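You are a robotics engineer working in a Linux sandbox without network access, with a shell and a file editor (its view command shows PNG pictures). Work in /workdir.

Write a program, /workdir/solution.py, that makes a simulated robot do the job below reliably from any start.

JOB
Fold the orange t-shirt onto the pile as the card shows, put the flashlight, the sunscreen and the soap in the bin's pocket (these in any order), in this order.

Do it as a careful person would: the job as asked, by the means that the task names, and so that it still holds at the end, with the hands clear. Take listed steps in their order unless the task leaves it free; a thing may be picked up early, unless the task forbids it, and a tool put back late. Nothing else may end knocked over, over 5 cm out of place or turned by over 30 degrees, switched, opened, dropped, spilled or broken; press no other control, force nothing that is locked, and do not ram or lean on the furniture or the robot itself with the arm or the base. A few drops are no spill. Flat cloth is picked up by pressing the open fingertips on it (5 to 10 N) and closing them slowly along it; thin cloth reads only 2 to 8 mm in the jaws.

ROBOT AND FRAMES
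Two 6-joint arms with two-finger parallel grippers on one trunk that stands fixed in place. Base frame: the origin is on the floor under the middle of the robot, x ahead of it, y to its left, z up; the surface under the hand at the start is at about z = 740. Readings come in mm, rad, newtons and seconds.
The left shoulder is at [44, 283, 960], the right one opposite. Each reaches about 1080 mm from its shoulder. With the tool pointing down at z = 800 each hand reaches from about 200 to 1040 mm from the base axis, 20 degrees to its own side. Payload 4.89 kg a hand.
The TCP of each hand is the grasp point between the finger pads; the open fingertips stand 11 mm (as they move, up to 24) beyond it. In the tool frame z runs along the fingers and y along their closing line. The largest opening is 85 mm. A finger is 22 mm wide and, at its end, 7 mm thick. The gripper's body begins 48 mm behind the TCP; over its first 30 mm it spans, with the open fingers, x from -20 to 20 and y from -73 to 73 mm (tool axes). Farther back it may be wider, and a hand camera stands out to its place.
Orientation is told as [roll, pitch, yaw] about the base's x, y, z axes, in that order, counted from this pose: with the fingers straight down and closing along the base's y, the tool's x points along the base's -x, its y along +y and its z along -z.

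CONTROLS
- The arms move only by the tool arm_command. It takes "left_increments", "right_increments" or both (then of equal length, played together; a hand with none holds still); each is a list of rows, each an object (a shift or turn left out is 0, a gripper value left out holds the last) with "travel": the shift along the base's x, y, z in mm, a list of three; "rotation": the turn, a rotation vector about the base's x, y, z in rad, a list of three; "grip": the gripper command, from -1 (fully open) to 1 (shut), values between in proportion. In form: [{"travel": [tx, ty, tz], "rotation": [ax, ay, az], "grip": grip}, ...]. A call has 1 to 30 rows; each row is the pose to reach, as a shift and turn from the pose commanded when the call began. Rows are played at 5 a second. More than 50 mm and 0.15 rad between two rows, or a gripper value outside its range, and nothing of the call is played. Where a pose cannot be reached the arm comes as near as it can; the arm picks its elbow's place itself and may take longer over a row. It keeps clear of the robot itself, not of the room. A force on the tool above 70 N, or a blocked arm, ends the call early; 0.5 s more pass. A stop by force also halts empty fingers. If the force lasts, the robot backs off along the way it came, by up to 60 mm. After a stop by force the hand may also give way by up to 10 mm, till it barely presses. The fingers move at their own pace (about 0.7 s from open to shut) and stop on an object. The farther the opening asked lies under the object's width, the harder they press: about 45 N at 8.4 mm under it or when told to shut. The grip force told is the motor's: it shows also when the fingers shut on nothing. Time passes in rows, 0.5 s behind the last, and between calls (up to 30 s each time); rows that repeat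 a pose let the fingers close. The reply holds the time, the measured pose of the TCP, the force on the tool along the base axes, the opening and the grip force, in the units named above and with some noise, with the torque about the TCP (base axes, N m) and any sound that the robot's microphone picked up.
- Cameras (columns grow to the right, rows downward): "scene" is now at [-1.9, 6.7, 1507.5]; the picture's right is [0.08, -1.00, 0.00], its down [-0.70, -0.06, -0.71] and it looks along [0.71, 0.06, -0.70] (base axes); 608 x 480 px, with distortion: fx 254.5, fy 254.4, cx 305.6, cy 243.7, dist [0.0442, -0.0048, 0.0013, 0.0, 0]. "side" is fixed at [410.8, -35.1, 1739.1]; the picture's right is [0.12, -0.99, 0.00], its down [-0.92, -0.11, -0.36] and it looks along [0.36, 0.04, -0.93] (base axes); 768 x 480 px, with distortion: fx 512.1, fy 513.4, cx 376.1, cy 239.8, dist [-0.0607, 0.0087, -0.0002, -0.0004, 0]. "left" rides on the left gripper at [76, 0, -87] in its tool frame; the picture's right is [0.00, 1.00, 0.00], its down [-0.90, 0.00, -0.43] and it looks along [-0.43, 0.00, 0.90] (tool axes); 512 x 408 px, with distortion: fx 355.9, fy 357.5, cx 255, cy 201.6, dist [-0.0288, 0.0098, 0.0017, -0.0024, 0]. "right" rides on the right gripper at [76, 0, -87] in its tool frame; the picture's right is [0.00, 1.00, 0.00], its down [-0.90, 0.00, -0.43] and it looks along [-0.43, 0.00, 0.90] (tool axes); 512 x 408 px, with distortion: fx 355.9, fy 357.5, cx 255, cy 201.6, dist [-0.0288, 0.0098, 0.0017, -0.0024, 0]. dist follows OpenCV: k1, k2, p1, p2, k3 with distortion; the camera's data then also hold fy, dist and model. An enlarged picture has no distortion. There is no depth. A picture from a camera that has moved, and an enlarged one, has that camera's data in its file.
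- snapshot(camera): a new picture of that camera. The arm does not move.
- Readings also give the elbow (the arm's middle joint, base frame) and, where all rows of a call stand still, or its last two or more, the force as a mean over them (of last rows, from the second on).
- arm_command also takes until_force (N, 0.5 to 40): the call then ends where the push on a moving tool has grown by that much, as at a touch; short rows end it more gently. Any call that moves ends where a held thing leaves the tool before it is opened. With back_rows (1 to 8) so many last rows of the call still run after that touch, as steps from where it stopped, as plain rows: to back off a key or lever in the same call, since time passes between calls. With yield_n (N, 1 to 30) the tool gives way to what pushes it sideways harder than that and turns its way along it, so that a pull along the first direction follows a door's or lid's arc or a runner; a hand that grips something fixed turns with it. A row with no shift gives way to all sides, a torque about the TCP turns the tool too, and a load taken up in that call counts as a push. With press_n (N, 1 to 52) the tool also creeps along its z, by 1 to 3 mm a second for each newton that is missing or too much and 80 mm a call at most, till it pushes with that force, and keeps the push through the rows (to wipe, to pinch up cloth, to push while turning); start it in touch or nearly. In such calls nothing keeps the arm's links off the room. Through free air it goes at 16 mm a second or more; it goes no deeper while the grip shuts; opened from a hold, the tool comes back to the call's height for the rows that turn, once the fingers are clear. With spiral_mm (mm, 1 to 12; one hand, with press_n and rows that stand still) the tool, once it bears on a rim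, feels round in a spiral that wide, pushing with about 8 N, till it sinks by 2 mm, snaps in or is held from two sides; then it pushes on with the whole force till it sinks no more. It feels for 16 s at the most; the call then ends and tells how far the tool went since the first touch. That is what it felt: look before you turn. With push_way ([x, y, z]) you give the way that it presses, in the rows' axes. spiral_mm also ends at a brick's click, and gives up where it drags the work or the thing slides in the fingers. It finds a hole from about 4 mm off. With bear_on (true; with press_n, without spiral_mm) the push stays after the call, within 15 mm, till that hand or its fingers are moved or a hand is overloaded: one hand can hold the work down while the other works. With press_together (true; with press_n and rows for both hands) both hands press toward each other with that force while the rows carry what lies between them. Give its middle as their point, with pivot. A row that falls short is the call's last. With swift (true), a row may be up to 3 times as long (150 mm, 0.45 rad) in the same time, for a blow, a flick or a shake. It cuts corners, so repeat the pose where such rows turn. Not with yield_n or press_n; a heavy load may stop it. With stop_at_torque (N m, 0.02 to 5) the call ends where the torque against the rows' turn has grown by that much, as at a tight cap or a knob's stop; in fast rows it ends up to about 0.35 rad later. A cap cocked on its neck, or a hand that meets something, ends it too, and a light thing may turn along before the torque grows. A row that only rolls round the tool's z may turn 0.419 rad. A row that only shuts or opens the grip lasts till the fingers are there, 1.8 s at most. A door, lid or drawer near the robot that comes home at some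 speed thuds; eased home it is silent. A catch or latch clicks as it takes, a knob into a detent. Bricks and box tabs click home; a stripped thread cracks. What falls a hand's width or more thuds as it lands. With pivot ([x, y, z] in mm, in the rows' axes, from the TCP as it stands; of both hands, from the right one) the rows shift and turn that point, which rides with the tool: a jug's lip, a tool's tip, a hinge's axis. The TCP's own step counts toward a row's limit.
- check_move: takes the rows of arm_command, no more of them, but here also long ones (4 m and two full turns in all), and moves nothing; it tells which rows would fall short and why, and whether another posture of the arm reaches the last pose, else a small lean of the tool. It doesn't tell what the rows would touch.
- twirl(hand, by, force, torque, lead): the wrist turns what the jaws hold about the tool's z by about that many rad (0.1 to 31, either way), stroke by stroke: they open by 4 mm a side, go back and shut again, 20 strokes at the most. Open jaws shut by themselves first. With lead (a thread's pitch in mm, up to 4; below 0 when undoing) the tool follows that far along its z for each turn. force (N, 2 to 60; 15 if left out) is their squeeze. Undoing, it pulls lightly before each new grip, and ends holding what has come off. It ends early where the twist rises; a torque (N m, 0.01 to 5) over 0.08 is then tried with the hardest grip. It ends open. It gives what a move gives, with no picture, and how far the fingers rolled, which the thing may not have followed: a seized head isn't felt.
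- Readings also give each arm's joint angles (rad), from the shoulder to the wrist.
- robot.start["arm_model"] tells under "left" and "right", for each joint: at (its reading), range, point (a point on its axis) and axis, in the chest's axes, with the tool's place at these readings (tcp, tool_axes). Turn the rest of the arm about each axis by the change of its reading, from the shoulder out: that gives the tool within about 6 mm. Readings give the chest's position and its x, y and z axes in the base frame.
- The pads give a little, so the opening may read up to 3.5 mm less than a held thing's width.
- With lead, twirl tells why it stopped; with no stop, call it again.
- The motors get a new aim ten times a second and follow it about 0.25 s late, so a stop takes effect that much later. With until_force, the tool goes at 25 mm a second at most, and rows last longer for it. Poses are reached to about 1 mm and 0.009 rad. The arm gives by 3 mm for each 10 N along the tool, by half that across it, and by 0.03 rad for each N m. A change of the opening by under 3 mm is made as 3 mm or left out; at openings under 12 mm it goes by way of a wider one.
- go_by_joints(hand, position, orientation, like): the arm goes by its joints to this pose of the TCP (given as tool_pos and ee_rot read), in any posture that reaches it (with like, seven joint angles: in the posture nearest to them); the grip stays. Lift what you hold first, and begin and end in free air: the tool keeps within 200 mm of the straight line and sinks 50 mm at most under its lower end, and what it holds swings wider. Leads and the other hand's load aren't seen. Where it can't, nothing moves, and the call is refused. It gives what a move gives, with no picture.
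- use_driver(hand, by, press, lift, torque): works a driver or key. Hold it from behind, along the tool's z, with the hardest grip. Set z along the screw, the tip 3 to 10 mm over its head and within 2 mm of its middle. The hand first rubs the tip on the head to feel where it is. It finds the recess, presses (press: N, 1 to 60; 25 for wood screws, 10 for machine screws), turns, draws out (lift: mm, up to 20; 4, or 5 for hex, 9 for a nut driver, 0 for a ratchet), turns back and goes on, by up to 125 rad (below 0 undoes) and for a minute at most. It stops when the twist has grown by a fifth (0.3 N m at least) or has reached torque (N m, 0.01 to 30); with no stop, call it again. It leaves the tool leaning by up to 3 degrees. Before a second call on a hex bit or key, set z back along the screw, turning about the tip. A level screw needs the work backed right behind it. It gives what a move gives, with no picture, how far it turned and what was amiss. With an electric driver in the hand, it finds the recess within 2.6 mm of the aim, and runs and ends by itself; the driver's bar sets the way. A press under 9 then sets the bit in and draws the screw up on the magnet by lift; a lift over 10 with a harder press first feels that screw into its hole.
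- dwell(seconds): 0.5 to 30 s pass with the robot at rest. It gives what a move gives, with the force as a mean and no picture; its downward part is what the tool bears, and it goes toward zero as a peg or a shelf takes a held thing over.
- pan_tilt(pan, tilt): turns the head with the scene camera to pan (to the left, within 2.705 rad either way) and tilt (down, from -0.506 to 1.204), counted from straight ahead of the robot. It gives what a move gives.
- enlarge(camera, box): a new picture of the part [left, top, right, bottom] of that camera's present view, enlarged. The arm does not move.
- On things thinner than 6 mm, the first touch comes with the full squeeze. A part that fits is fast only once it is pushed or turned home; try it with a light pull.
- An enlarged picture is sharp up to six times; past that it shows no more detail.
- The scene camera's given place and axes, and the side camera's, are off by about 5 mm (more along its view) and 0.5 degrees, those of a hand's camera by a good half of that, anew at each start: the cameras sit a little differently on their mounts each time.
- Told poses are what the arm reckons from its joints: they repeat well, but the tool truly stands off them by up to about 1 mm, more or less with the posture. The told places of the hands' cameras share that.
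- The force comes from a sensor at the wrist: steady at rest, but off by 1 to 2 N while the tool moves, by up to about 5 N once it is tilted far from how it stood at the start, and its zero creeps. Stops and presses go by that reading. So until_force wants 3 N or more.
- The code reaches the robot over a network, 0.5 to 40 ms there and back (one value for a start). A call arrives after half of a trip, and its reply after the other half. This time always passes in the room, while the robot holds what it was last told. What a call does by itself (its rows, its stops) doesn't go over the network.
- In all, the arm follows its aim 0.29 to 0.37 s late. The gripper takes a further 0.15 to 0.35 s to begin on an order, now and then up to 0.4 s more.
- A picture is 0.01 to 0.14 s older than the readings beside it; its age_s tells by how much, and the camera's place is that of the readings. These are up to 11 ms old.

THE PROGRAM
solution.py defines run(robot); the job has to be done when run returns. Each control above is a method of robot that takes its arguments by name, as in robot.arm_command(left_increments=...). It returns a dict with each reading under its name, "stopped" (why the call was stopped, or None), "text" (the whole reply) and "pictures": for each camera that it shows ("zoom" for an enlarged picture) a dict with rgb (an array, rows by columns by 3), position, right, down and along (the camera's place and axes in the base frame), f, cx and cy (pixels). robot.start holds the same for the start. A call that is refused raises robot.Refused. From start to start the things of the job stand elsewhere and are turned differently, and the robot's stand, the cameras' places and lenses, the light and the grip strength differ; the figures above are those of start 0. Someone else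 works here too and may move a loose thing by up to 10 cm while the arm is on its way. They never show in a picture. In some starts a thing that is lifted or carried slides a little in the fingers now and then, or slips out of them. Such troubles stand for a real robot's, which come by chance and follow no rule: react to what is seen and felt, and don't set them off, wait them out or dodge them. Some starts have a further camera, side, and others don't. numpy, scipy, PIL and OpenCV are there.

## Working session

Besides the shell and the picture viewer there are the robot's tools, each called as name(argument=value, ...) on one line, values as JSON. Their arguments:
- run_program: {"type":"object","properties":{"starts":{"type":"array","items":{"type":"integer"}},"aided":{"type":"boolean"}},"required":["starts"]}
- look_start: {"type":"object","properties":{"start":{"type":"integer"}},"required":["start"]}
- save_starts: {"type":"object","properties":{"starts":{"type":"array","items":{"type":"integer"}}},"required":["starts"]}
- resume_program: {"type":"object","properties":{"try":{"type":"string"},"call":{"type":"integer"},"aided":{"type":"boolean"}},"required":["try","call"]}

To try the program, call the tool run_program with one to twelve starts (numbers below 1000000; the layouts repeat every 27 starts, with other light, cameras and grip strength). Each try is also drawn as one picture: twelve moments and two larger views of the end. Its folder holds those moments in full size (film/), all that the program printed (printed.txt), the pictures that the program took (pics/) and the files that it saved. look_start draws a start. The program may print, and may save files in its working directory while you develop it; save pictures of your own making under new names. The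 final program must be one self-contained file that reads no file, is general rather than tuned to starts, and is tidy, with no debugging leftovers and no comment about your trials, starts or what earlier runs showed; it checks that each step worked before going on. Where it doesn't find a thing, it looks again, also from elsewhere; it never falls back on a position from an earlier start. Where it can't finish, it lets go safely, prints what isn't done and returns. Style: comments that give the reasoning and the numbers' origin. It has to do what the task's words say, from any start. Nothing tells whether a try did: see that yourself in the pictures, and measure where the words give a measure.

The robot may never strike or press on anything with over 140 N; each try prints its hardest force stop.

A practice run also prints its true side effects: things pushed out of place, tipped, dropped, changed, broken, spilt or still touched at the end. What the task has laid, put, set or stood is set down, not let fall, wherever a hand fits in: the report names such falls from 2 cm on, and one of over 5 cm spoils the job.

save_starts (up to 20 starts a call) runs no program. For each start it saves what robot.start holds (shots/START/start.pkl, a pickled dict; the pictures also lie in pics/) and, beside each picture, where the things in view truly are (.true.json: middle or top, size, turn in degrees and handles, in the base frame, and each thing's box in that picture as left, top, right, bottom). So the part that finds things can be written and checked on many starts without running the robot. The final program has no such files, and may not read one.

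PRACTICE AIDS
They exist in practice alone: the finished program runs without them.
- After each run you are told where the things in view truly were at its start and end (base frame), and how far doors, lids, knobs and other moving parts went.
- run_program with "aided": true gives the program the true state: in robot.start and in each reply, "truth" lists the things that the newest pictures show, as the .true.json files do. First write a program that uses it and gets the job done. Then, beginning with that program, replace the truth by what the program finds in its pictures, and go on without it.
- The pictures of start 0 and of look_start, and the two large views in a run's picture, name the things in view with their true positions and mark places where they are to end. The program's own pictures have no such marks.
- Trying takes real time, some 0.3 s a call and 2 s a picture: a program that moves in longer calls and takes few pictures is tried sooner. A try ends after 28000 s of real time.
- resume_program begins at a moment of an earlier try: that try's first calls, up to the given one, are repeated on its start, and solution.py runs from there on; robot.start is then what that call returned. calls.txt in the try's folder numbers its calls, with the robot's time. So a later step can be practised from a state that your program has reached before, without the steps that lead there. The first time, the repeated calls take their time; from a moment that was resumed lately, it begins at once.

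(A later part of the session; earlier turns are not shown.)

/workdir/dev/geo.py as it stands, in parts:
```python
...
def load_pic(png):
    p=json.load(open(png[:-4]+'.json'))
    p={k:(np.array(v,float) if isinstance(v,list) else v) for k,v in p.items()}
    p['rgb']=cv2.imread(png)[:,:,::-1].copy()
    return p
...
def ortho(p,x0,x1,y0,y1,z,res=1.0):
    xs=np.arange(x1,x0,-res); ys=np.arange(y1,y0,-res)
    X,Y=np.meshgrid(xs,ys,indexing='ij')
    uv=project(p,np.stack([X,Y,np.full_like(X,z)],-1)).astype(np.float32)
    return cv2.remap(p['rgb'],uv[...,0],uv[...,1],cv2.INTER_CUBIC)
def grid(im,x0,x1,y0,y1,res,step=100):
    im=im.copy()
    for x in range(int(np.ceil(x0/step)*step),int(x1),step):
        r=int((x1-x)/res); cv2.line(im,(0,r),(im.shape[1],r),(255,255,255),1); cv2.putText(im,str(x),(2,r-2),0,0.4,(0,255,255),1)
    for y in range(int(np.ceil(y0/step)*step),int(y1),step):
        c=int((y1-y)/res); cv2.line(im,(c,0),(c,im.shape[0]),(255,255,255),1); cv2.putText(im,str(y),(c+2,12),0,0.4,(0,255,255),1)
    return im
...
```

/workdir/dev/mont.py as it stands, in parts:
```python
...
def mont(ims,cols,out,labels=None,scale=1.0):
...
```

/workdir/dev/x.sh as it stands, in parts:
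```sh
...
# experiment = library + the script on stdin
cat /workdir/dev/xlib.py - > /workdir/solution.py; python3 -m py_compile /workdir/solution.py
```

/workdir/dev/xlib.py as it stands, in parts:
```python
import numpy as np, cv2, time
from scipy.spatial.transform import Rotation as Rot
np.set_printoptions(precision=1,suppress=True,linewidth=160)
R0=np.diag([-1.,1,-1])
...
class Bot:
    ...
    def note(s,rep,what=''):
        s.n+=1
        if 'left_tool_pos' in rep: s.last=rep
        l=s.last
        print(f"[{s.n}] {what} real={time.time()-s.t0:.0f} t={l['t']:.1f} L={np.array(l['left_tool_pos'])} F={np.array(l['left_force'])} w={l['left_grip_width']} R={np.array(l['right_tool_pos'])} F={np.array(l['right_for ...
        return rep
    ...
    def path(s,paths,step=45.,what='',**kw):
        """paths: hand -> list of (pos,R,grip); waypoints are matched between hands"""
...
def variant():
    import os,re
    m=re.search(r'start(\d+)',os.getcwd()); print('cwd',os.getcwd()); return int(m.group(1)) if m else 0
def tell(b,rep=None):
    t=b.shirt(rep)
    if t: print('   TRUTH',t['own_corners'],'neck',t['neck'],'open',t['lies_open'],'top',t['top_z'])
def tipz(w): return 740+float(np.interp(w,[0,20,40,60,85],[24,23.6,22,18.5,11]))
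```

run_program(starts=[0,27,54,81], aided=true)

```text
start 0: the program ran to its end; ended at 34 s after 10 calls; force stops 0; side effects: none; picture: runs/004_start0/film.png
truly, at the start (base frame, mm): orange t-shirt middle [921.0, 360.0, 766.0], its own corners (two of the hem, then the upper outer ends) [[939.0, 356.0, 741.0], [899.0, 409.0, 741.0], [873.0, 443.0, 745.0], [995.0, 295.0, 741.0]], the middle of its top edge [908.0, 475.0, 741.0], 24% lying open; flashlight middle [763.0, -334.0, 755.0], turned -36.0 degrees; bin's pocket top [674.0, 46.0, 744.0], turned 170.0 degrees; sunscreen middle [883.0, -295.0, 787.0], turned -111.0 degrees; soap middle [758.0, -204.0, 754.0], turned -84.0 degrees
truly, at the end (base frame, mm): orange t-shirt middle [733.0, 453.0, 759.0], its own corners (two of the hem, then the upper outer ends) [[837.0, 417.0, 742.0], [789.0, 462.0, 741.0], [806.0, 505.0, 741.0], [626.0, 368.0, 764.0]], the middle of its top edge [701.0, 480.0, 765.0], 29% lying open; flashlight middle [763.0, -334.0, 755.0], turned -36.0 degrees; bin's pocket top [674.0, 46.0, 744.0], turned 170.0 degrees; sunscreen middle [883.0, -295.0, 787.0], turned -111.0 degrees; soap middle [758.0, -204.0, 754.0], turned -84.0 degrees
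cwd /workdir/runs/004_start0
[1] over real=5 t=1.7 L=[1014.3  295.9  800.9] F=[-0.7 -0.6 -0.5] w=40.3 R=[ 686.7 -362.5 1014.2] F=[ 0.4 -0.2  0.3] w=85.3 stop=
[2] near real=13 t=2.5 L=[1015.2  296.   774.8] F=[ 0.2 -0.1 -0.2] w=40.3 R=[ 686.8 -362.4 1014. ] F=[0.6 0.3 0.7] w=85.3 stop=
[3] touch real=23 t=3.6 L=[1015.6  296.1  773.4] F=[0.2 0.6 1.8] w=40.3 R=[ 686.9 -362.4 1014. ] F=[0.7 0.4 0. ] w=85.3 stop=stopped in row 1 (left hand): the force on the tool changed by as much
[4] pinch real=174 t=20.5 L=[1018.1  295.8  770.7] F=[-1.  -1.3  6.2] w=2.7 R=[ 686.7 -362.5 1014.1] F=[0.5 0.4 0.1] w=85.3 stop=
[5] lift real=199 t=24.4 L=[ 760.3  420.1 1374.6] F=[-0.6  0.2 -3.4] w=2.7 R=[ 686.9 -362.3 1013.9] F=[0.4 0.7 0.5] w=85.3 stop=
[6] snap side real=200 t=24.4 L=[ 760.3  420.1 1374.6] F=[-0.6  0.2 -3.4] w=2.7 R=[ 686.9 -362.3 1013.9] F=[0.4 0.7 0.5] w=85.3 stop=
[7] snap scene real=202 t=24.4 L=[ 760.3  420.1 1374.6] F=[-0.6  0.2 -3.4] w=2.7 R=[ 686.9 -362.3 1013.9] F=[0.4 0.7 0.5] w=85.3 stop=
   TRUTH [[820.0, 427.0, 1070.0], [717.0, 400.0, 910.0], [717.0, 427.0, 921.0], [791.0, 439.0, 1329.0]] neck [700.0, 459.0, 1146.0] open 0.13 top 1370.0
[8] lay real=238 t=32.1 L=[ 599.3  330.  1000.7] F=[-0.1  0.  -0.3] w=85.3 R=[ 686.8 -362.2 1014. ] F=[-0.1  0.   0.7] w=85.3 stop=
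[9] lay real=240 t=33.7 L=[ 639.   420.2 1200.8] F=[ 0.6 -0.3 -0.4] w=85.3 R=[ 686.9 -362.2 1014. ] F=[-0.1 -0.1  0.5] w=85.3 stop=
[10] snap left real=241 t=33.7 L=[ 639.   420.2 1200.8] F=[ 0.6 -0.3 -0.4] w=85.3 R=[ 686.9 -362.2 1014. ] F=[-0.1 -0.1  0.5] w=85.3 stop=
   TRUTH [[837.0, 417.0, 742.0], [789.0, 462.0, 741.0], [806.0, 505.0, 741.0], [626.0, 368.0, 764.0]] neck [701.0, 480.0, 765.0] open 0.29 top 793.0

start 27: the program ran to its end; ended at 20 s after 10 calls; force stops 0; side effects: none; picture: runs/004_start27/film.png
truly, at the start (base frame, mm): orange t-shirt middle [921.0, 360.0, 766.0], its own corners (two of the hem, then the upper outer ends) [[939.0, 356.0, 741.0], [899.0, 409.0, 741.0], [873.0, 443.0, 745.0], [995.0, 295.0, 741.0]], the middle of its top edge [908.0, 475.0, 741.0], 24% lying open; flashlight middle [763.0, -334.0, 755.0], turned -36.0 degrees; bin's pocket top [674.0, 46.0, 744.0], turned 170.0 degrees; sunscreen middle [883.0, -295.0, 787.0], turned -111.0 degrees; soap middle [758.0, -204.0, 754.0], turned -84.0 degrees; camp bin middle [819.0, 21.0, 758.0], turned -100.0 degrees; folded green t-shirt middle [871.0, 9.0, 775.0], turned -99.0 degrees
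truly, at the end (base frame, mm): orange t-shirt middle [800.0, 437.0, 758.0], its own corners (two of the hem, then the upper outer ends) [[956.0, 568.0, 742.0], [919.0, 551.0, 742.0], [741.0, 408.0, 741.0], [766.0, 492.0, 741.0]], the middle of its top edge [638.0, 363.0, 742.0], 34% lying open; flashlight middle [763.0, -334.0, 755.0], turned -36.0 degrees; bin's pocket top [674.0, 46.0, 744.0], turned 170.0 degrees; sunscreen middle [883.0, -295.0, 787.0], turned -111.0 degrees; soap middle [758.0, -204.0, 754.0], turned -84.0 degrees; folded green t-shirt middle [871.0, 9.0, 775.0], turned -99.0 degrees; camp bin middle [819.0, 21.0, 758.0], turned -100.0 degrees
cwd /workdir/runs/004_start27
[1] over real=2 t=1.5 L=[861.8 476.7 801.8] F=[ 0.4 -0.4  0.8] w=40.5 R=[ 650.1 -293.8 1018.5] F=[-0.2 -0.6 -0.2] w=85.3 stop=
[2] near real=7 t=2.3 L=[862.1 475.6 773.3] F=[ 0.1  0.5 -0.1] w=40.5 R=[ 650.3 -293.4 1018. ] F=[-0.4  0.1  0.1] w=85.3 stop=
[3] touch real=20 t=3.6 L=[862.3 475.6 764.5] F=[-0.3 -0.1  1.7] w=40.5 R=[ 650.2 -293.6 1017.9] F=[-0.3 -0.2 -0.3] w=85.3 stop=stopped in row 1 (left hand): the force on the tool changed by as much
[4] pinch real=48 t=6.9 L=[862.7 475.9 765.7] F=[1.  0.2 7.3] w=3.5 R=[ 650.1 -293.7 1018. ] F=[-0.4 -0.2 -0.2] w=85.3 stop=
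[5] lift real=92 t=10.5 L=[ 759.4  419.8 1376.4] F=[-1.   2.4 -1.5] w=3.5 R=[ 650.3 -293.4 1017.9] F=[-0.4 -0.2 -0.4] w=85.3 stop=
[6] snap side real=94 t=10.5 L=[ 759.4  419.8 1376.4] F=[-1.   2.4 -1.5] w=3.5 R=[ 650.3 -293.4 1017.9] F=[-0.4 -0.2 -0.4] w=85.3 stop=
[7] snap scene real=95 t=10.5 L=[ 759.4  419.8 1376.4] F=[-1.   2.4 -1.5] w=3.5 R=[ 650.3 -293.4 1017.9] F=[-0.4 -0.2 -0.4] w=85.3 stop=
   TRUTH [[840.0, 454.0, 988.0], [793.0, 420.0, 1025.0], [766.0, 386.0, 1212.0], [754.0, 457.0, 1129.0]] neck [790.0, 418.0, 1358.0] open 0.1 top 1397.0
[8] lay real=153 t=18.6 L=[599.6 329.9 999.7] F=[-0.2  0.2 -0.2] w=85.3 R=[ 650.1 -293.6 1018. ] F=[-0.7 -0.6 -0.3] w=85.3 stop=
[9] lay real=157 t=20.2 L=[ 639.7  420.  1199. ] F=[ 0.  -0.1 -0.5] w=85.3 R=[ 650.4 -293.4 1017.8] F=[-0.7 -0.1  0. ] w=85.3 stop=
[10] snap left real=158 t=20.2 L=[ 639.7  420.  1199. ] F=[ 0.  -0.1 -0.5] w=85.3 R=[ 650.4 -293.4 1017.8] F=[-0.7 -0.1  0. ] w=85.3 stop=
   TRUTH [[956.0, 568.0, 742.0], [919.0, 551.0, 742.0], [741.0, 408.0, 741.0], [766.0, 492.0, 741.0]] neck [638.0, 363.0, 742.0] open 0.34 top 788.0

start 54: the program ran to its end; ended at 24 s after 10 calls; force stops 0; side effects: none; picture: runs/004_start54/film.png
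truly, at the start (base frame, mm): orange t-shirt middle [921.0, 360.0, 766.0], its own corners (two of the hem, then the upper outer ends) [[939.0, 356.0, 741.0], [899.0, 409.0, 741.0], [873.0, 443.0, 745.0], [995.0, 295.0, 741.0]], the middle of its top edge [908.0, 475.0, 741.0], 24% lying open; flashlight middle [763.0, -334.0, 755.0], turned -36.0 degrees; bin's pocket top [674.0, 46.0, 744.0], turned 170.0 degrees; sunscreen middle [883.0, -295.0, 787.0], turned -111.0 degrees; soap middle [758.0, -204.0, 754.0], turned -84.0 degrees
truly, at the end (base frame, mm): orange t-shirt middle [801.0, 451.0, 759.0], its own corners (two of the hem, then the upper outer ends) [[709.0, 470.0, 761.0], [676.0, 392.0, 742.0], [945.0, 514.0, 757.0], [846.0, 567.0, 741.0]], the middle of its top edge [933.0, 520.0, 748.0], 31% lying open; flashlight middle [763.0, -334.0, 755.0], turned -36.0 degrees; bin's pocket top [674.0, 46.0, 744.0], turned 170.0 degrees; sunscreen middle [883.0, -295.0, 787.0], turned -111.0 degrees; soap middle [758.0, -204.0, 754.0], turned -84.0 degrees
cwd /workdir/runs/004_start54
[1] over real=2 t=1.6 L=[809.4 378.4 800.3] F=[-0.2 -0.7  0.3] w=40.1 R=[ 541.8 -273.9 1040. ] F=[-0.8  0.6  0.2] w=85.2 stop=
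[2] near real=9 t=2.5 L=[810.4 378.  774.4] F=[ 0.3 -0.4  0. ] w=40.1 R=[ 542.2 -273.9 1039.4] F=[ 0.4  0.  -0.2] w=85.2 stop=
[3] touch real=22 t=3.9 L=[810.5 377.8 764.8] F=[-0.6  0.1  1.6] w=40.1 R=[ 542.2 -273.8 1039.3] F=[0.4 0.1 0. ] w=85.2 stop=stopped in row 1 (left hand): the force on the tool changed by as much
[4] pinch real=100 t=11.7 L=[810.9 377.8 766.1] F=[-0.1  1.7  7.5] w=4.1 R=[ 542.  -273.9 1039.4] F=[0.3 0.  0.1] w=85.2 stop=
[5] lift real=134 t=15.1 L=[ 759.   420.1 1375.9] F=[ 2.5  2.8 -1.9] w=4.1 R=[ 542.3 -273.7 1039.3] F=[-0.3  0.2  0. ] w=85.2 stop=
[6] snap side real=136 t=15.1 L=[ 759.   420.1 1375.9] F=[ 2.5  2.8 -1.9] w=4.1 R=[ 542.3 -273.7 1039.3] F=[-0.3  0.2  0. ] w=85.2 stop=
[7] snap scene real=137 t=15.1 L=[ 759.   420.1 1375.9] F=[ 2.5  2.8 -1.9] w=4.1 R=[ 542.3 -273.7 1039.3] F=[-0.3  0.2  0. ] w=85.2 stop=
   TRUTH [[811.0, 511.0, 1258.0], [779.0, 450.0, 1305.0], [865.0, 430.0, 1043.0], [719.0, 404.0, 986.0]] neck [824.0, 427.0, 1006.0] open 0.12 top 1390.0
[8] lay real=177 t=22.8 L=[ 600.   329.7 1000.5] F=[ 0.3 -0.5 -1. ] w=85.2 R=[ 542.3 -273.8 1039.3] F=[ 0.1 -0.3  0.1] w=85.2 stop=
[9] lay real=180 t=24.4 L=[ 639.8  420.2 1200.3] F=[-0.1  0.1 -0.3] w=85.2 R=[ 542.2 -273.7 1039.4] F=[0.2 0.  0. ] w=85.2 stop=
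[10] snap left real=181 t=24.4 L=[ 639.8  420.2 1200.3] F=[-0.1  0.1 -0.3] w=85.2 R=[ 542.2 -273.7 1039.4] F=[0.2 0.  0. ] w=85.2 stop=
   TRUTH [[709.0, 470.0, 761.0], [676.0, 392.0, 742.0], [945.0, 514.0, 757.0], [846.0, 567.0, 741.0]] neck [933.0, 520.0, 748.0] open 0.31 top 791.0

start 81: the program ran to its end; ended at 26 s after 10 calls; force stops 0; side effects: none; picture: runs/004_start81/film.png
truly, at the start (base frame, mm): orange t-shirt middle [921.0, 360.0, 766.0], its own corners (two of the hem, then the upper outer ends) [[939.0, 356.0, 741.0], [899.0, 409.0, 741.0], [873.0, 443.0, 745.0], [995.0, 295.0, 741.0]], the middle of its top edge [908.0, 475.0, 741.0], 24% lying open; flashlight middle [763.0, -334.0, 755.0], turned -36.0 degrees; bin's pocket top [674.0, 46.0, 744.0], turned 170.0 degrees; sunscreen middle [883.0, -295.0, 787.0], turned -111.0 degrees; soap middle [758.0, -204.0, 754.0], turned -84.0 degrees; camp bin middle [819.0, 21.0, 758.0], turned -100.0 degrees
truly, at the end (base frame, mm): orange t-shirt middle [681.0, 409.0, 758.0], its own corners (two of the hem, then the upper outer ends) [[687.0, 398.0, 778.0], [838.0, 385.0, 742.0], [836.0, 490.0, 741.0], [699.0, 424.0, 786.0]], the middle of its top edge [688.0, 503.0, 756.0], 32% lying open; flashlight middle [763.0, -334.0, 755.0], turned -36.0 degrees; bin's pocket top [674.0, 46.0, 744.0], turned 170.0 degrees; sunscreen middle [883.0, -295.0, 787.0], turned -111.0 degrees; soap middle [758.0, -204.0, 754.0], turned -84.0 degrees
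cwd /workdir/runs/004_start81
[1] over real=13 t=2.6 L=[943.4 272.3 802.2] F=[ 0.2 -0.1 -0.3] w=40.0 R=[ 387.4 -614.7 1002.4] F=[-0.7  0.2 -0.3] w=85.2 stop=
[2] near real=27 t=4.3 L=[944.7 272.3 773. ] F=[0.3 0.2 0.3] w=40.0 R=[ 387.6 -614.6 1002.3] F=[-0.7  0.3 -0.2] w=85.2 stop=
[3] touch real=37 t=5.5 L=[944.7 272.5 769.6] F=[0.2 0.  2. ] w=40.0 R=[ 387.6 -614.6 1002.4] F=[-0.5  0.4 -0.3] w=85.2 stop=stopped in row 1 (left hand): the force on the tool changed by as much
[4] pinch real=125 t=13.3 L=[945.2 272.3 769.1] F=[-0.9 -0.8  7. ] w=6.0 R=[ 387.5 -614.6 1002.4] F=[-0.6  0.4  0.2] w=85.2 stop=
[5] lift real=158 t=17.0 L=[ 759.8  419.6 1376.3] F=[ 0.7  0.2 -0.9] w=4.8 R=[ 387.8 -614.5 1002.4] F=[-0.3 -0.2 -0.1] w=85.2 stop=
[6] snap side real=160 t=17.0 L=[ 759.8  419.6 1376.3] F=[ 0.7  0.2 -0.9] w=4.8 R=[ 387.8 -614.5 1002.4] F=[-0.3 -0.2 -0.1] w=85.2 stop=
[7] snap scene real=162 t=17.0 L=[ 759.8  419.6 1376.3] F=[ 0.7  0.2 -0.9] w=4.8 R=[ 387.8 -614.5 1002.4] F=[-0.3 -0.2 -0.1] w=85.2 stop=
   TRUTH [[808.0, 442.0, 1228.0], [825.0, 390.0, 1057.0], [726.0, 357.0, 980.0], [826.0, 448.0, 1221.0]] neck [744.0, 469.0, 1117.0] open 0.14 top 1379.0
[8] lay real=211 t=24.7 L=[599.2 330.  999.9] F=[ 0.3 -0.2 -0.2] w=85.2 R=[ 387.7 -614.5 1002.3] F=[ 0.  -0.3  0.2] w=85.2 stop=
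[9] lay real=214 t=26.3 L=[ 639.   420.6 1199.8] F=[ 0.2 -0.3 -0.1] w=85.2 R=[ 387.7 -614.5 1002.4] F=[-0.2 -0.5  0.4] w=85.2 stop=
[10] snap left real=215 t=26.3 L=[ 639.   420.6 1199.8] F=[ 0.2 -0.3 -0.1] w=85.2 R=[ 387.7 -614.5 1002.4] F=[-0.2 -0.5  0.4] w=85.2 stop=
   TRUTH [[687.0, 398.0, 778.0], [838.0, 385.0, 742.0], [836.0, 490.0, 741.0], [699.0, 424.0, 786.0]] neck [688.0, 503.0, 756.0] open 0.32 top 802.0
```

```bash
cd /workdir; ls -la --time-style=full-iso runs/*/solution.py runs/*/printed.txt; for d in $(ls -d runs/* | tail -4); do echo $d; cat $d/printed.txt | cut -c1-230; done
```

```text
-rw-r--r-- 1 agent agent 8316 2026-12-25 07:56:28.372564108 +0000 runs/003_start0/printed.txt
-rw-r--r-- 1 agent agent 4811 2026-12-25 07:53:50.245049559 +0000 runs/003_start0/solution.py
-rw-r--r-- 1 agent agent 1716 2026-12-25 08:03:05.132578609 +0000 runs/004_start0/printed.txt
-rw-r--r-- 1 agent agent 5262 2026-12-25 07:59:03.075765413 +0000 runs/004_start0/solution.py
-rw-r--r-- 1 agent agent 1714 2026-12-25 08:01:34.456575295 +0000 runs/004_start27/printed.txt
-rw-r--r-- 1 agent agent 5262 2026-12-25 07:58:55.833139034 +0000 runs/004_start27/solution.py
-rw-r--r-- 1 agent agent 1714 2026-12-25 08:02:05.592576433 +0000 runs/004_start54/printed.txt
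-rw-r--r-- 1 agent agent 5262 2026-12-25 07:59:04.168313878 +0000 runs/004_start54/solution.py
-rw-r--r-- 1 agent agent 1719 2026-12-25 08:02:39.384577668 +0000 runs/004_start81/printed.txt
-rw-r--r-- 1 agent agent 5262 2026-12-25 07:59:03.818500598 +0000 runs/004_start81/solution.py
runs/004_start0
cwd /workdir/runs/004_start0
[1] over real=5 t=1.7 L=[1014.3  295.9  800.9] F=[-0.7 -0.6 -0.5] w=40.3 R=[ 686.7 -362.5 1014.2] F=[ 0.4 -0.2  0.3] w=85.3 stop=
[2] near real=13 t=2.5 L=[1015.2  296.   774.8] F=[ 0.2 -0.1 -0.2] w=40.3 R=[ 686.8 -362.4 1014. ] F=[0.6 0.3 0.7] w=85.3 stop=
[3] touch real=23 t=3.6 L=[1015.6  296.1  773.4] F=[0.2 0.6 1.8] w=40.3 R=[ 686.9 -362.4 1014. ] F=[0.7 0.4 0. ] w=85.3 stop=stopped in row 1 (left hand): the force on the tool changed by as much
[4] pinch real=174 t=20.5 L=[1018.1  295.8  770.7] F=[-1.  -1.3  6.2] w=2.7 R=[ 686.7 -362.5 1014.1] F=[0.5 0.4 0.1] w=85.3 stop=
[5] lift real=199 t=24.4 L=[ 760.3  420.1 1374.6] F=[-0.6  0.2 -3.4] w=2.7 R=[ 686.9 -362.3 1013.9] F=[0.4 0.7 0.5] w=85.3 stop=
[6] snap side real=200 t=24.4 L=[ 760.3  420.1 1374.6] F=[-0.6  0.2 -3.4] w=2.7 R=[ 686.9 -362.3 1013.9] F=[0.4 0.7 0.5] w=85.3 stop=
[7] snap scene real=202 t=24.4 L=[ 760.3  420.1 1374.6] F=[-0.6  0.2 -3.4] w=2.7 R=[ 686.9 -362.3 1013.9] F=[0.4 0.7 0.5] w=85.3 stop=
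   TRUTH [[820.0, 427.0, 1070.0], [717.0, 400.0, 910.0], [717.0, 427.0, 921.0], [791.0, 439.0, 1329.0]] neck [700.0, 459.0, 1146.0] open 0.13 top 1370.0
[8] lay real=238 t=32.1 L=[ 599.3  330.  1000.7] F=[-0.1  0.  -0.3] w=85.3 R=[ 686.8 -362.2 1014. ] F=[-0.1  0.   0.7] w=85.3 stop=
[9] lay real=240 t=33.7 L=[ 639.   420.2 1200.8] F=[ 0.6 -0.3 -0.4] w=85.3 R=[ 686.9 -362.2 1014. ] F=[-0.1 -0.1  0.5] w=85.3 stop=
[10] snap left real=241 t=33.7 L=[ 639.   420.2 1200.8] F=[ 0.6 -0.3 -0.4] w=85.3 R=[ 686.9 -362.2 1014. ] F=[-0.1 -0.1  0.5] w=85.3 stop=
   TRUTH [[837.0, 417.0, 742.0], [789.0, 462.0, 741.0], [806.0, 505.0, 741.0], [626.0, 368.0, 764.0]] neck [701.0, 480.0, 765.0] open 0.29 top 793.0
runs/004_start27
cwd /workdir/runs/004_start27
[1] over real=2 t=1.5 L=[861.8 476.7 801.8] F=[ 0.4 -0.4  0.8] w=40.5 R=[ 650.1 -293.8 1018.5] F=[-0.2 -0.6 -0.2] w=85.3 stop=
[2] near real=7 t=2.3 L=[862.1 475.6 773.3] F=[ 0.1  0.5 -0.1] w=40.5 R=[ 650.3 -293.4 1018. ] F=[-0.4  0.1  0.1] w=85.3 stop=
[3] touch real=20 t=3.6 L=[862.3 475.6 764.5] F=[-0.3 -0.1  1.7] w=40.5 R=[ 650.2 -293.6 1017.9] F=[-0.3 -0.2 -0.3] w=85.3 stop=stopped in row 1 (left hand): the force on the tool changed by as much
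[4] pinch real=48 t=6.9 L=[862.7 475.9 765.7] F=[1.  0.2 7.3] w=3.5 R=[ 650.1 -293.7 1018. ] F=[-0.4 -0.2 -0.2] w=85.3 stop=
[5] lift real=92 t=10.5 L=[ 759.4  419.8 1376.4] F=[-1.   2.4 -1.5] w=3.5 R=[ 650.3 -293.4 1017.9] F=[-0.4 -0.2 -0.4] w=85.3 stop=
[6] snap side real=94 t=10.5 L=[ 759.4  419.8 1376.4] F=[-1.   2.4 -1.5] w=3.5 R=[ 650.3 -293.4 1017.9] F=[-0.4 -0.2 -0.4] w=85.3 stop=
[7] snap scene real=95 t=10.5 L=[ 759.4  419.8 1376.4] F=[-1.   2.4 -1.5] w=3.5 R=[ 650.3 -293.4 1017.9] F=[-0.4 -0.2 -0.4] w=85.3 stop=
   TRUTH [[840.0, 454.0, 988.0], [793.0, 420.0, 1025.0], [766.0, 386.0, 1212.0], [754.0, 457.0, 1129.0]] neck [790.0, 418.0, 1358.0] open 0.1 top 1397.0
[8] lay real=153 t=18.6 L=[599.6 329.9 999.7] F=[-0.2  0.2 -0.2] w=85.3 R=[ 650.1 -293.6 1018. ] F=[-0.7 -0.6 -0.3] w=85.3 stop=
[9] lay real=157 t=20.2 L=[ 639.7  420.  1199. ] F=[ 0.  -0.1 -0.5] w=85.3 R=[ 650.4 -293.4 1017.8] F=[-0.7 -0.1  0. ] w=85.3 stop=
[10] snap left real=158 t=20.2 L=[ 639.7  420.  1199. ] F=[ 0.  -0.1 -0.5] w=85.3 R=[ 650.4 -293.4 1017.8] F=[-0.7 -0.1  0. ] w=85.3 stop=
   TRUTH [[956.0, 568.0, 742.0], [919.0, 551.0, 742.0], [741.0, 408.0, 741.0], [766.0, 492.0, 741.0]] neck [638.0, 363.0, 742.0] open 0.34 top 788.0
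runs/004_start54
cwd /workdir/runs/004_start54
[1] over real=2 t=1.6 L=[809.4 378.4 800.3] F=[-0.2 -0.7  0.3] w=40.1 R=[ 541.8 -273.9 1040. ] F=[-0.8  0.6  0.2] w=85.2 stop=
[2] near real=9 t=2.5 L=[810.4 378.  774.4] F=[ 0.3 -0.4  0. ] w=40.1 R=[ 542.2 -273.9 1039.4] F=[ 0.4  0.  -0.2] w=85.2 stop=
[3] touch real=22 t=3.9 L=[810.5 377.8 764.8] F=[-0.6  0.1  1.6] w=40.1 R=[ 542.2 -273.8 1039.3] F=[0.4 0.1 0. ] w=85.2 stop=stopped in row 1 (left hand): the force on the tool changed by as much
[4] pinch real=100 t=11.7 L=[810.9 377.8 766.1] F=[-0.1  1.7  7.5] w=4.1 R=[ 542.  -273.9 1039.4] F=[0.3 0.  0.1] w=85.2 stop=
[5] lift real=134 t=15.1 L=[ 759.   420.1 1375.9] F=[ 2.5  2.8 -1.9] w=4.1 R=[ 542.3 -273.7 1039.3] F=[-0.3  0.2  0. ] w=85.2 stop=
[6] snap side real=136 t=15.1 L=[ 759.   420.1 1375.9] F=[ 2.5  2.8 -1.9] w=4.1 R=[ 542.3 -273.7 1039.3] F=[-0.3  0.2  0. ] w=85.2 stop=
[7] snap scene real=137 t=15.1 L=[ 759.   420.1 1375.9] F=[ 2.5  2.8 -1.9] w=4.1 R=[ 542.3 -273.7 1039.3] F=[-0.3  0.2  0. ] w=85.2 stop=
   TRUTH [[811.0, 511.0, 1258.0], [779.0, 450.0, 1305.0], [865.0, 430.0, 1043.0], [719.0, 404.0, 986.0]] neck [824.0, 427.0, 1006.0] open 0.12 top 1390.0
[8] lay real=177 t=22.8 L=[ 600.   329.7 1000.5] F=[ 0.3 -0.5 -1. ] w=85.2 R=[ 542.3 -273.8 1039.3] F=[ 0.1 -0.3  0.1] w=85.2 stop=
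[9] lay real=180 t=24.4 L=[ 639.8  420.2 1200.3] F=[-0.1  0.1 -0.3] w=85.2 R=[ 542.2 -273.7 1039.4] F=[0.2 0.  0. ] w=85.2 stop=
[10] snap left real=181 t=24.4 L=[ 639.8  420.2 1200.3] F=[-0.1  0.1 -0.3] w=85.2 R=[ 542.2 -273.7 1039.4] F=[0.2 0.  0. ] w=85.2 stop=
   TRUTH [[709.0, 470.0, 761.0], [676.0, 392.0, 742.0], [945.0, 514.0, 757.0], [846.0, 567.0, 741.0]] neck [933.0, 520.0, 748.0] open 0.31 top 791.0
runs/004_start81
cwd /workdir/runs/004_start81
[1] over real=13 t=2.6 L=[943.4 272.3 802.2] F=[ 0.2 -0.1 -0.3] w=40.0 R=[ 387.4 -614.7 1002.4] F=[-0.7  0.2 -0.3] w=85.2 stop=
[2] near real=27 t=4.3 L=[944.7 272.3 773. ] F=[0.3 0.2 0.3] w=40.0 R=[ 387.6 -614.6 1002.3] F=[-0.7  0.3 -0.2] w=85.2 stop=
[3] touch real=37 t=5.5 L=[944.7 272.5 769.6] F=[0.2 0.  2. ] w=40.0 R=[ 387.6 -614.6 1002.4] F=[-0.5  0.4 -0.3] w=85.2 stop=stopped in row 1 (left hand): the force on the tool changed by as much
[4] pinch real=125 t=13.3 L=[945.2 272.3 769.1] F=[-0.9 -0.8  7. ] w=6.0 R=[ 387.5 -614.6 1002.4] F=[-0.6  0.4  0.2] w=85.2 stop=
[5] lift real=158 t=17.0 L=[ 759.8  419.6 1376.3] F=[ 0.7  0.2 -0.9] w=4.8 R=[ 387.8 -614.5 1002.4] F=[-0.3 -0.2 -0.1] w=85.2 stop=
[6] snap side real=160 t=17.0 L=[ 759.8  419.6 1376.3] F=[ 0.7  0.2 -0.9] w=4.8 R=[ 387.8 -614.5 1002.4] F=[-0.3 -0.2 -0.1] w=85.2 stop=
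[7] snap scene real=162 t=17.0 L=[ 759.8  419.6 1376.3] F=[ 0.7  0.2 -0.9] w=4.8 R=[ 387.8 -614.5 1002.4] F=[-0.3 -0.2 -0.1] w=85.2 stop=
   TRUTH [[808.0, 442.0, 1228.0], [825.0, 390.0, 1057.0], [726.0, 357.0, 980.0], [826.0, 448.0, 1221.0]] neck [744.0, 469.0, 1117.0] open 0.14 top 1379.0
[8] lay real=211 t=24.7 L=[599.2 330.  999.9] F=[ 0.3 -0.2 -0.2] w=85.2 R=[ 387.7 -614.5 1002.3] F=[ 0.  -0.3  0.2] w=85.2 stop=
[9] lay real=214 t=26.3 L=[ 639.   420.6 1199.8] F=[ 0.2 -0.3 -0.1] w=85.2 R=[ 387.7 -614.5 1002.4] F=[-0.2 -0.5  0.4] w=85.2 stop=
[10] snap left real=215 t=26.3 L=[ 639.   420.6 1199.8] F=[ 0.2 -0.3 -0.1] w=85.2 R=[ 387.7 -614.5 1002.4] F=[-0.2 -0.5  0.4] w=85.2 stop=
   TRUTH [[687.0, 398.0, 778.0], [838.0, 385.0, 742.0], [836.0, 490.0, 741.0], [699.0, 424.0, 786.0]] neck [688.0, 503.0, 756.0] open 0.32 top 802.0
```

```bash
cd /workdir; python3 - <<'E'
s=open('dev/xlib.py').read()
s=s.replace('import numpy as np, cv2, time','import numpy as np, cv2, time\ndef log(*a):\n    with open("log.txt","a") as f: print(*a,file=f)')
s=s.replace('print(f"[{s.n}]','log(f"[{s.n}]').replace("print('   TRUTH'","log('   TRUTH'").replace("print('cwd',os.getcwd()); ","")
open('dev/xlib.py','w').write(s)
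E
python3 -c "
import sys,glob; sys.path.insert(0,'dev')
from geo import *; from mont import *
ims=[]
for c in ['scene','side','left']:
  for s in [0,27,54,81]:
    f=sorted(glob.glob(f'runs/004_start{s}/pics/*_{c}.png'))[-1]
    im=cv2.imread(f)
    if c=='scene': im=cv2.resize(im[0:260,60:380],None,fx=1.6,fy=1.6)
    if c=='side': im=im[:416,:512]
    ims.append(im)
mont(ims,4,'view/o.png',scale=0.95)
"
```

```text
(no output)
```

View /workdir/view/o.png

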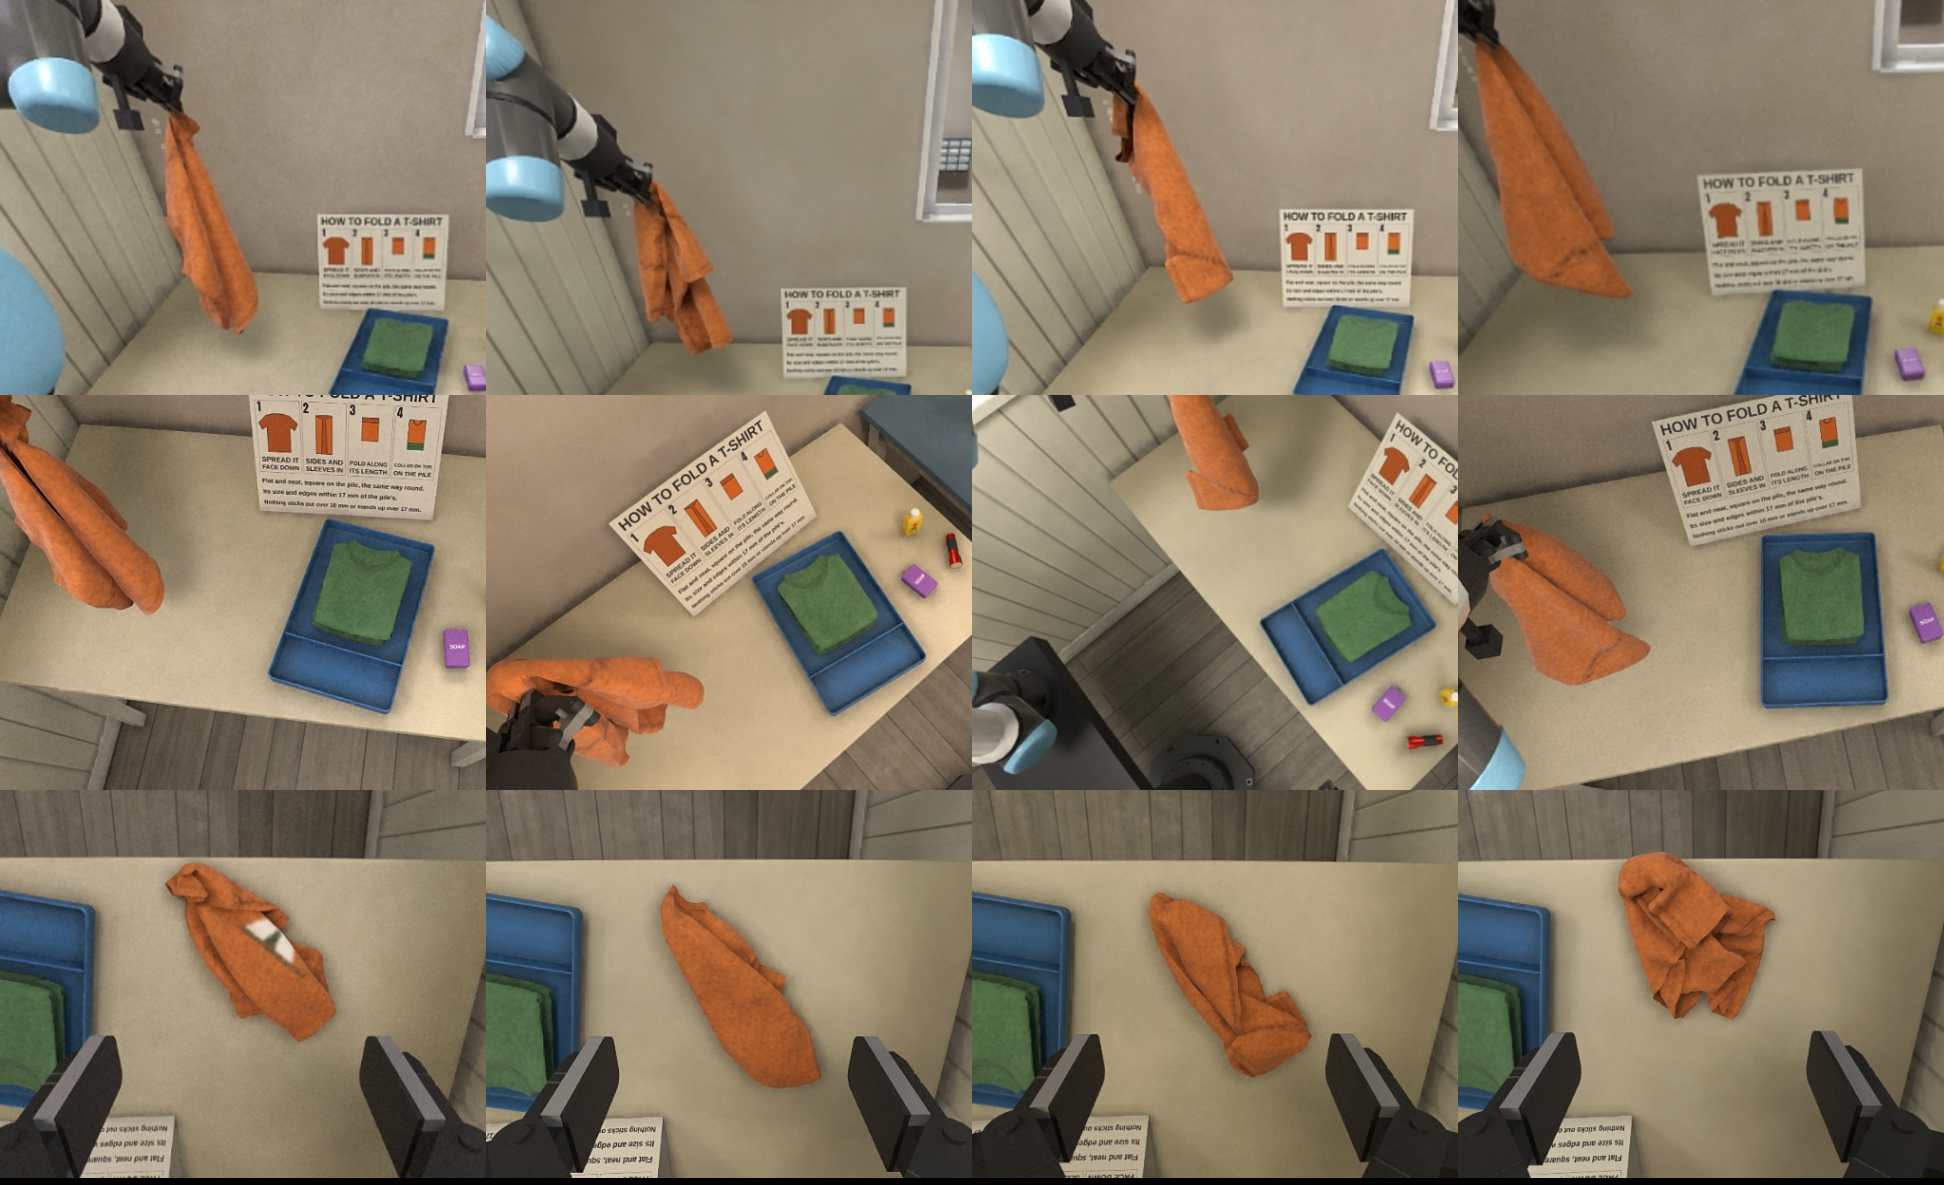

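```bash
cd /workdir; python3 -c "
import sys; sys.path.insert(0,'dev')
from geo import *; from mont import *
ims=[]
for i,c in [(1,'scene'),(26,'scene'),(10,'scene'),(14,'scene')]:
    p=load_pic(f'shots/{i}/pics/000_{c}.png')
    ims.append(p['rgb'][:,:,::-1])
for i,c in [(1,'scene'),(26,'scene'),(10,'scene'),(14,'scene')]:
    p=load_pic(f'shots/{i}/pics/000_{c}.png')
    b=(0,1500,-700,1200) 
    ims.append(grid(ortho(p,*b,0,3.2)[:,:,::-1],*b,3.2,200))
for i,c in [(1,'scene'),(26,'scene'),(10,'scene'),(14,'scene')]:
    p=load_pic(f'shots/{i}/pics/000_{c}.png')
    b=(0,1500,-700,1200) 
    ims.append(grid(ortho(p,*b,740,3.2)[:,:,::-1],*b,3.2,200))
mont(ims,4,'view/o.png',scale=0.82)
"
```

```text
(no output)
```

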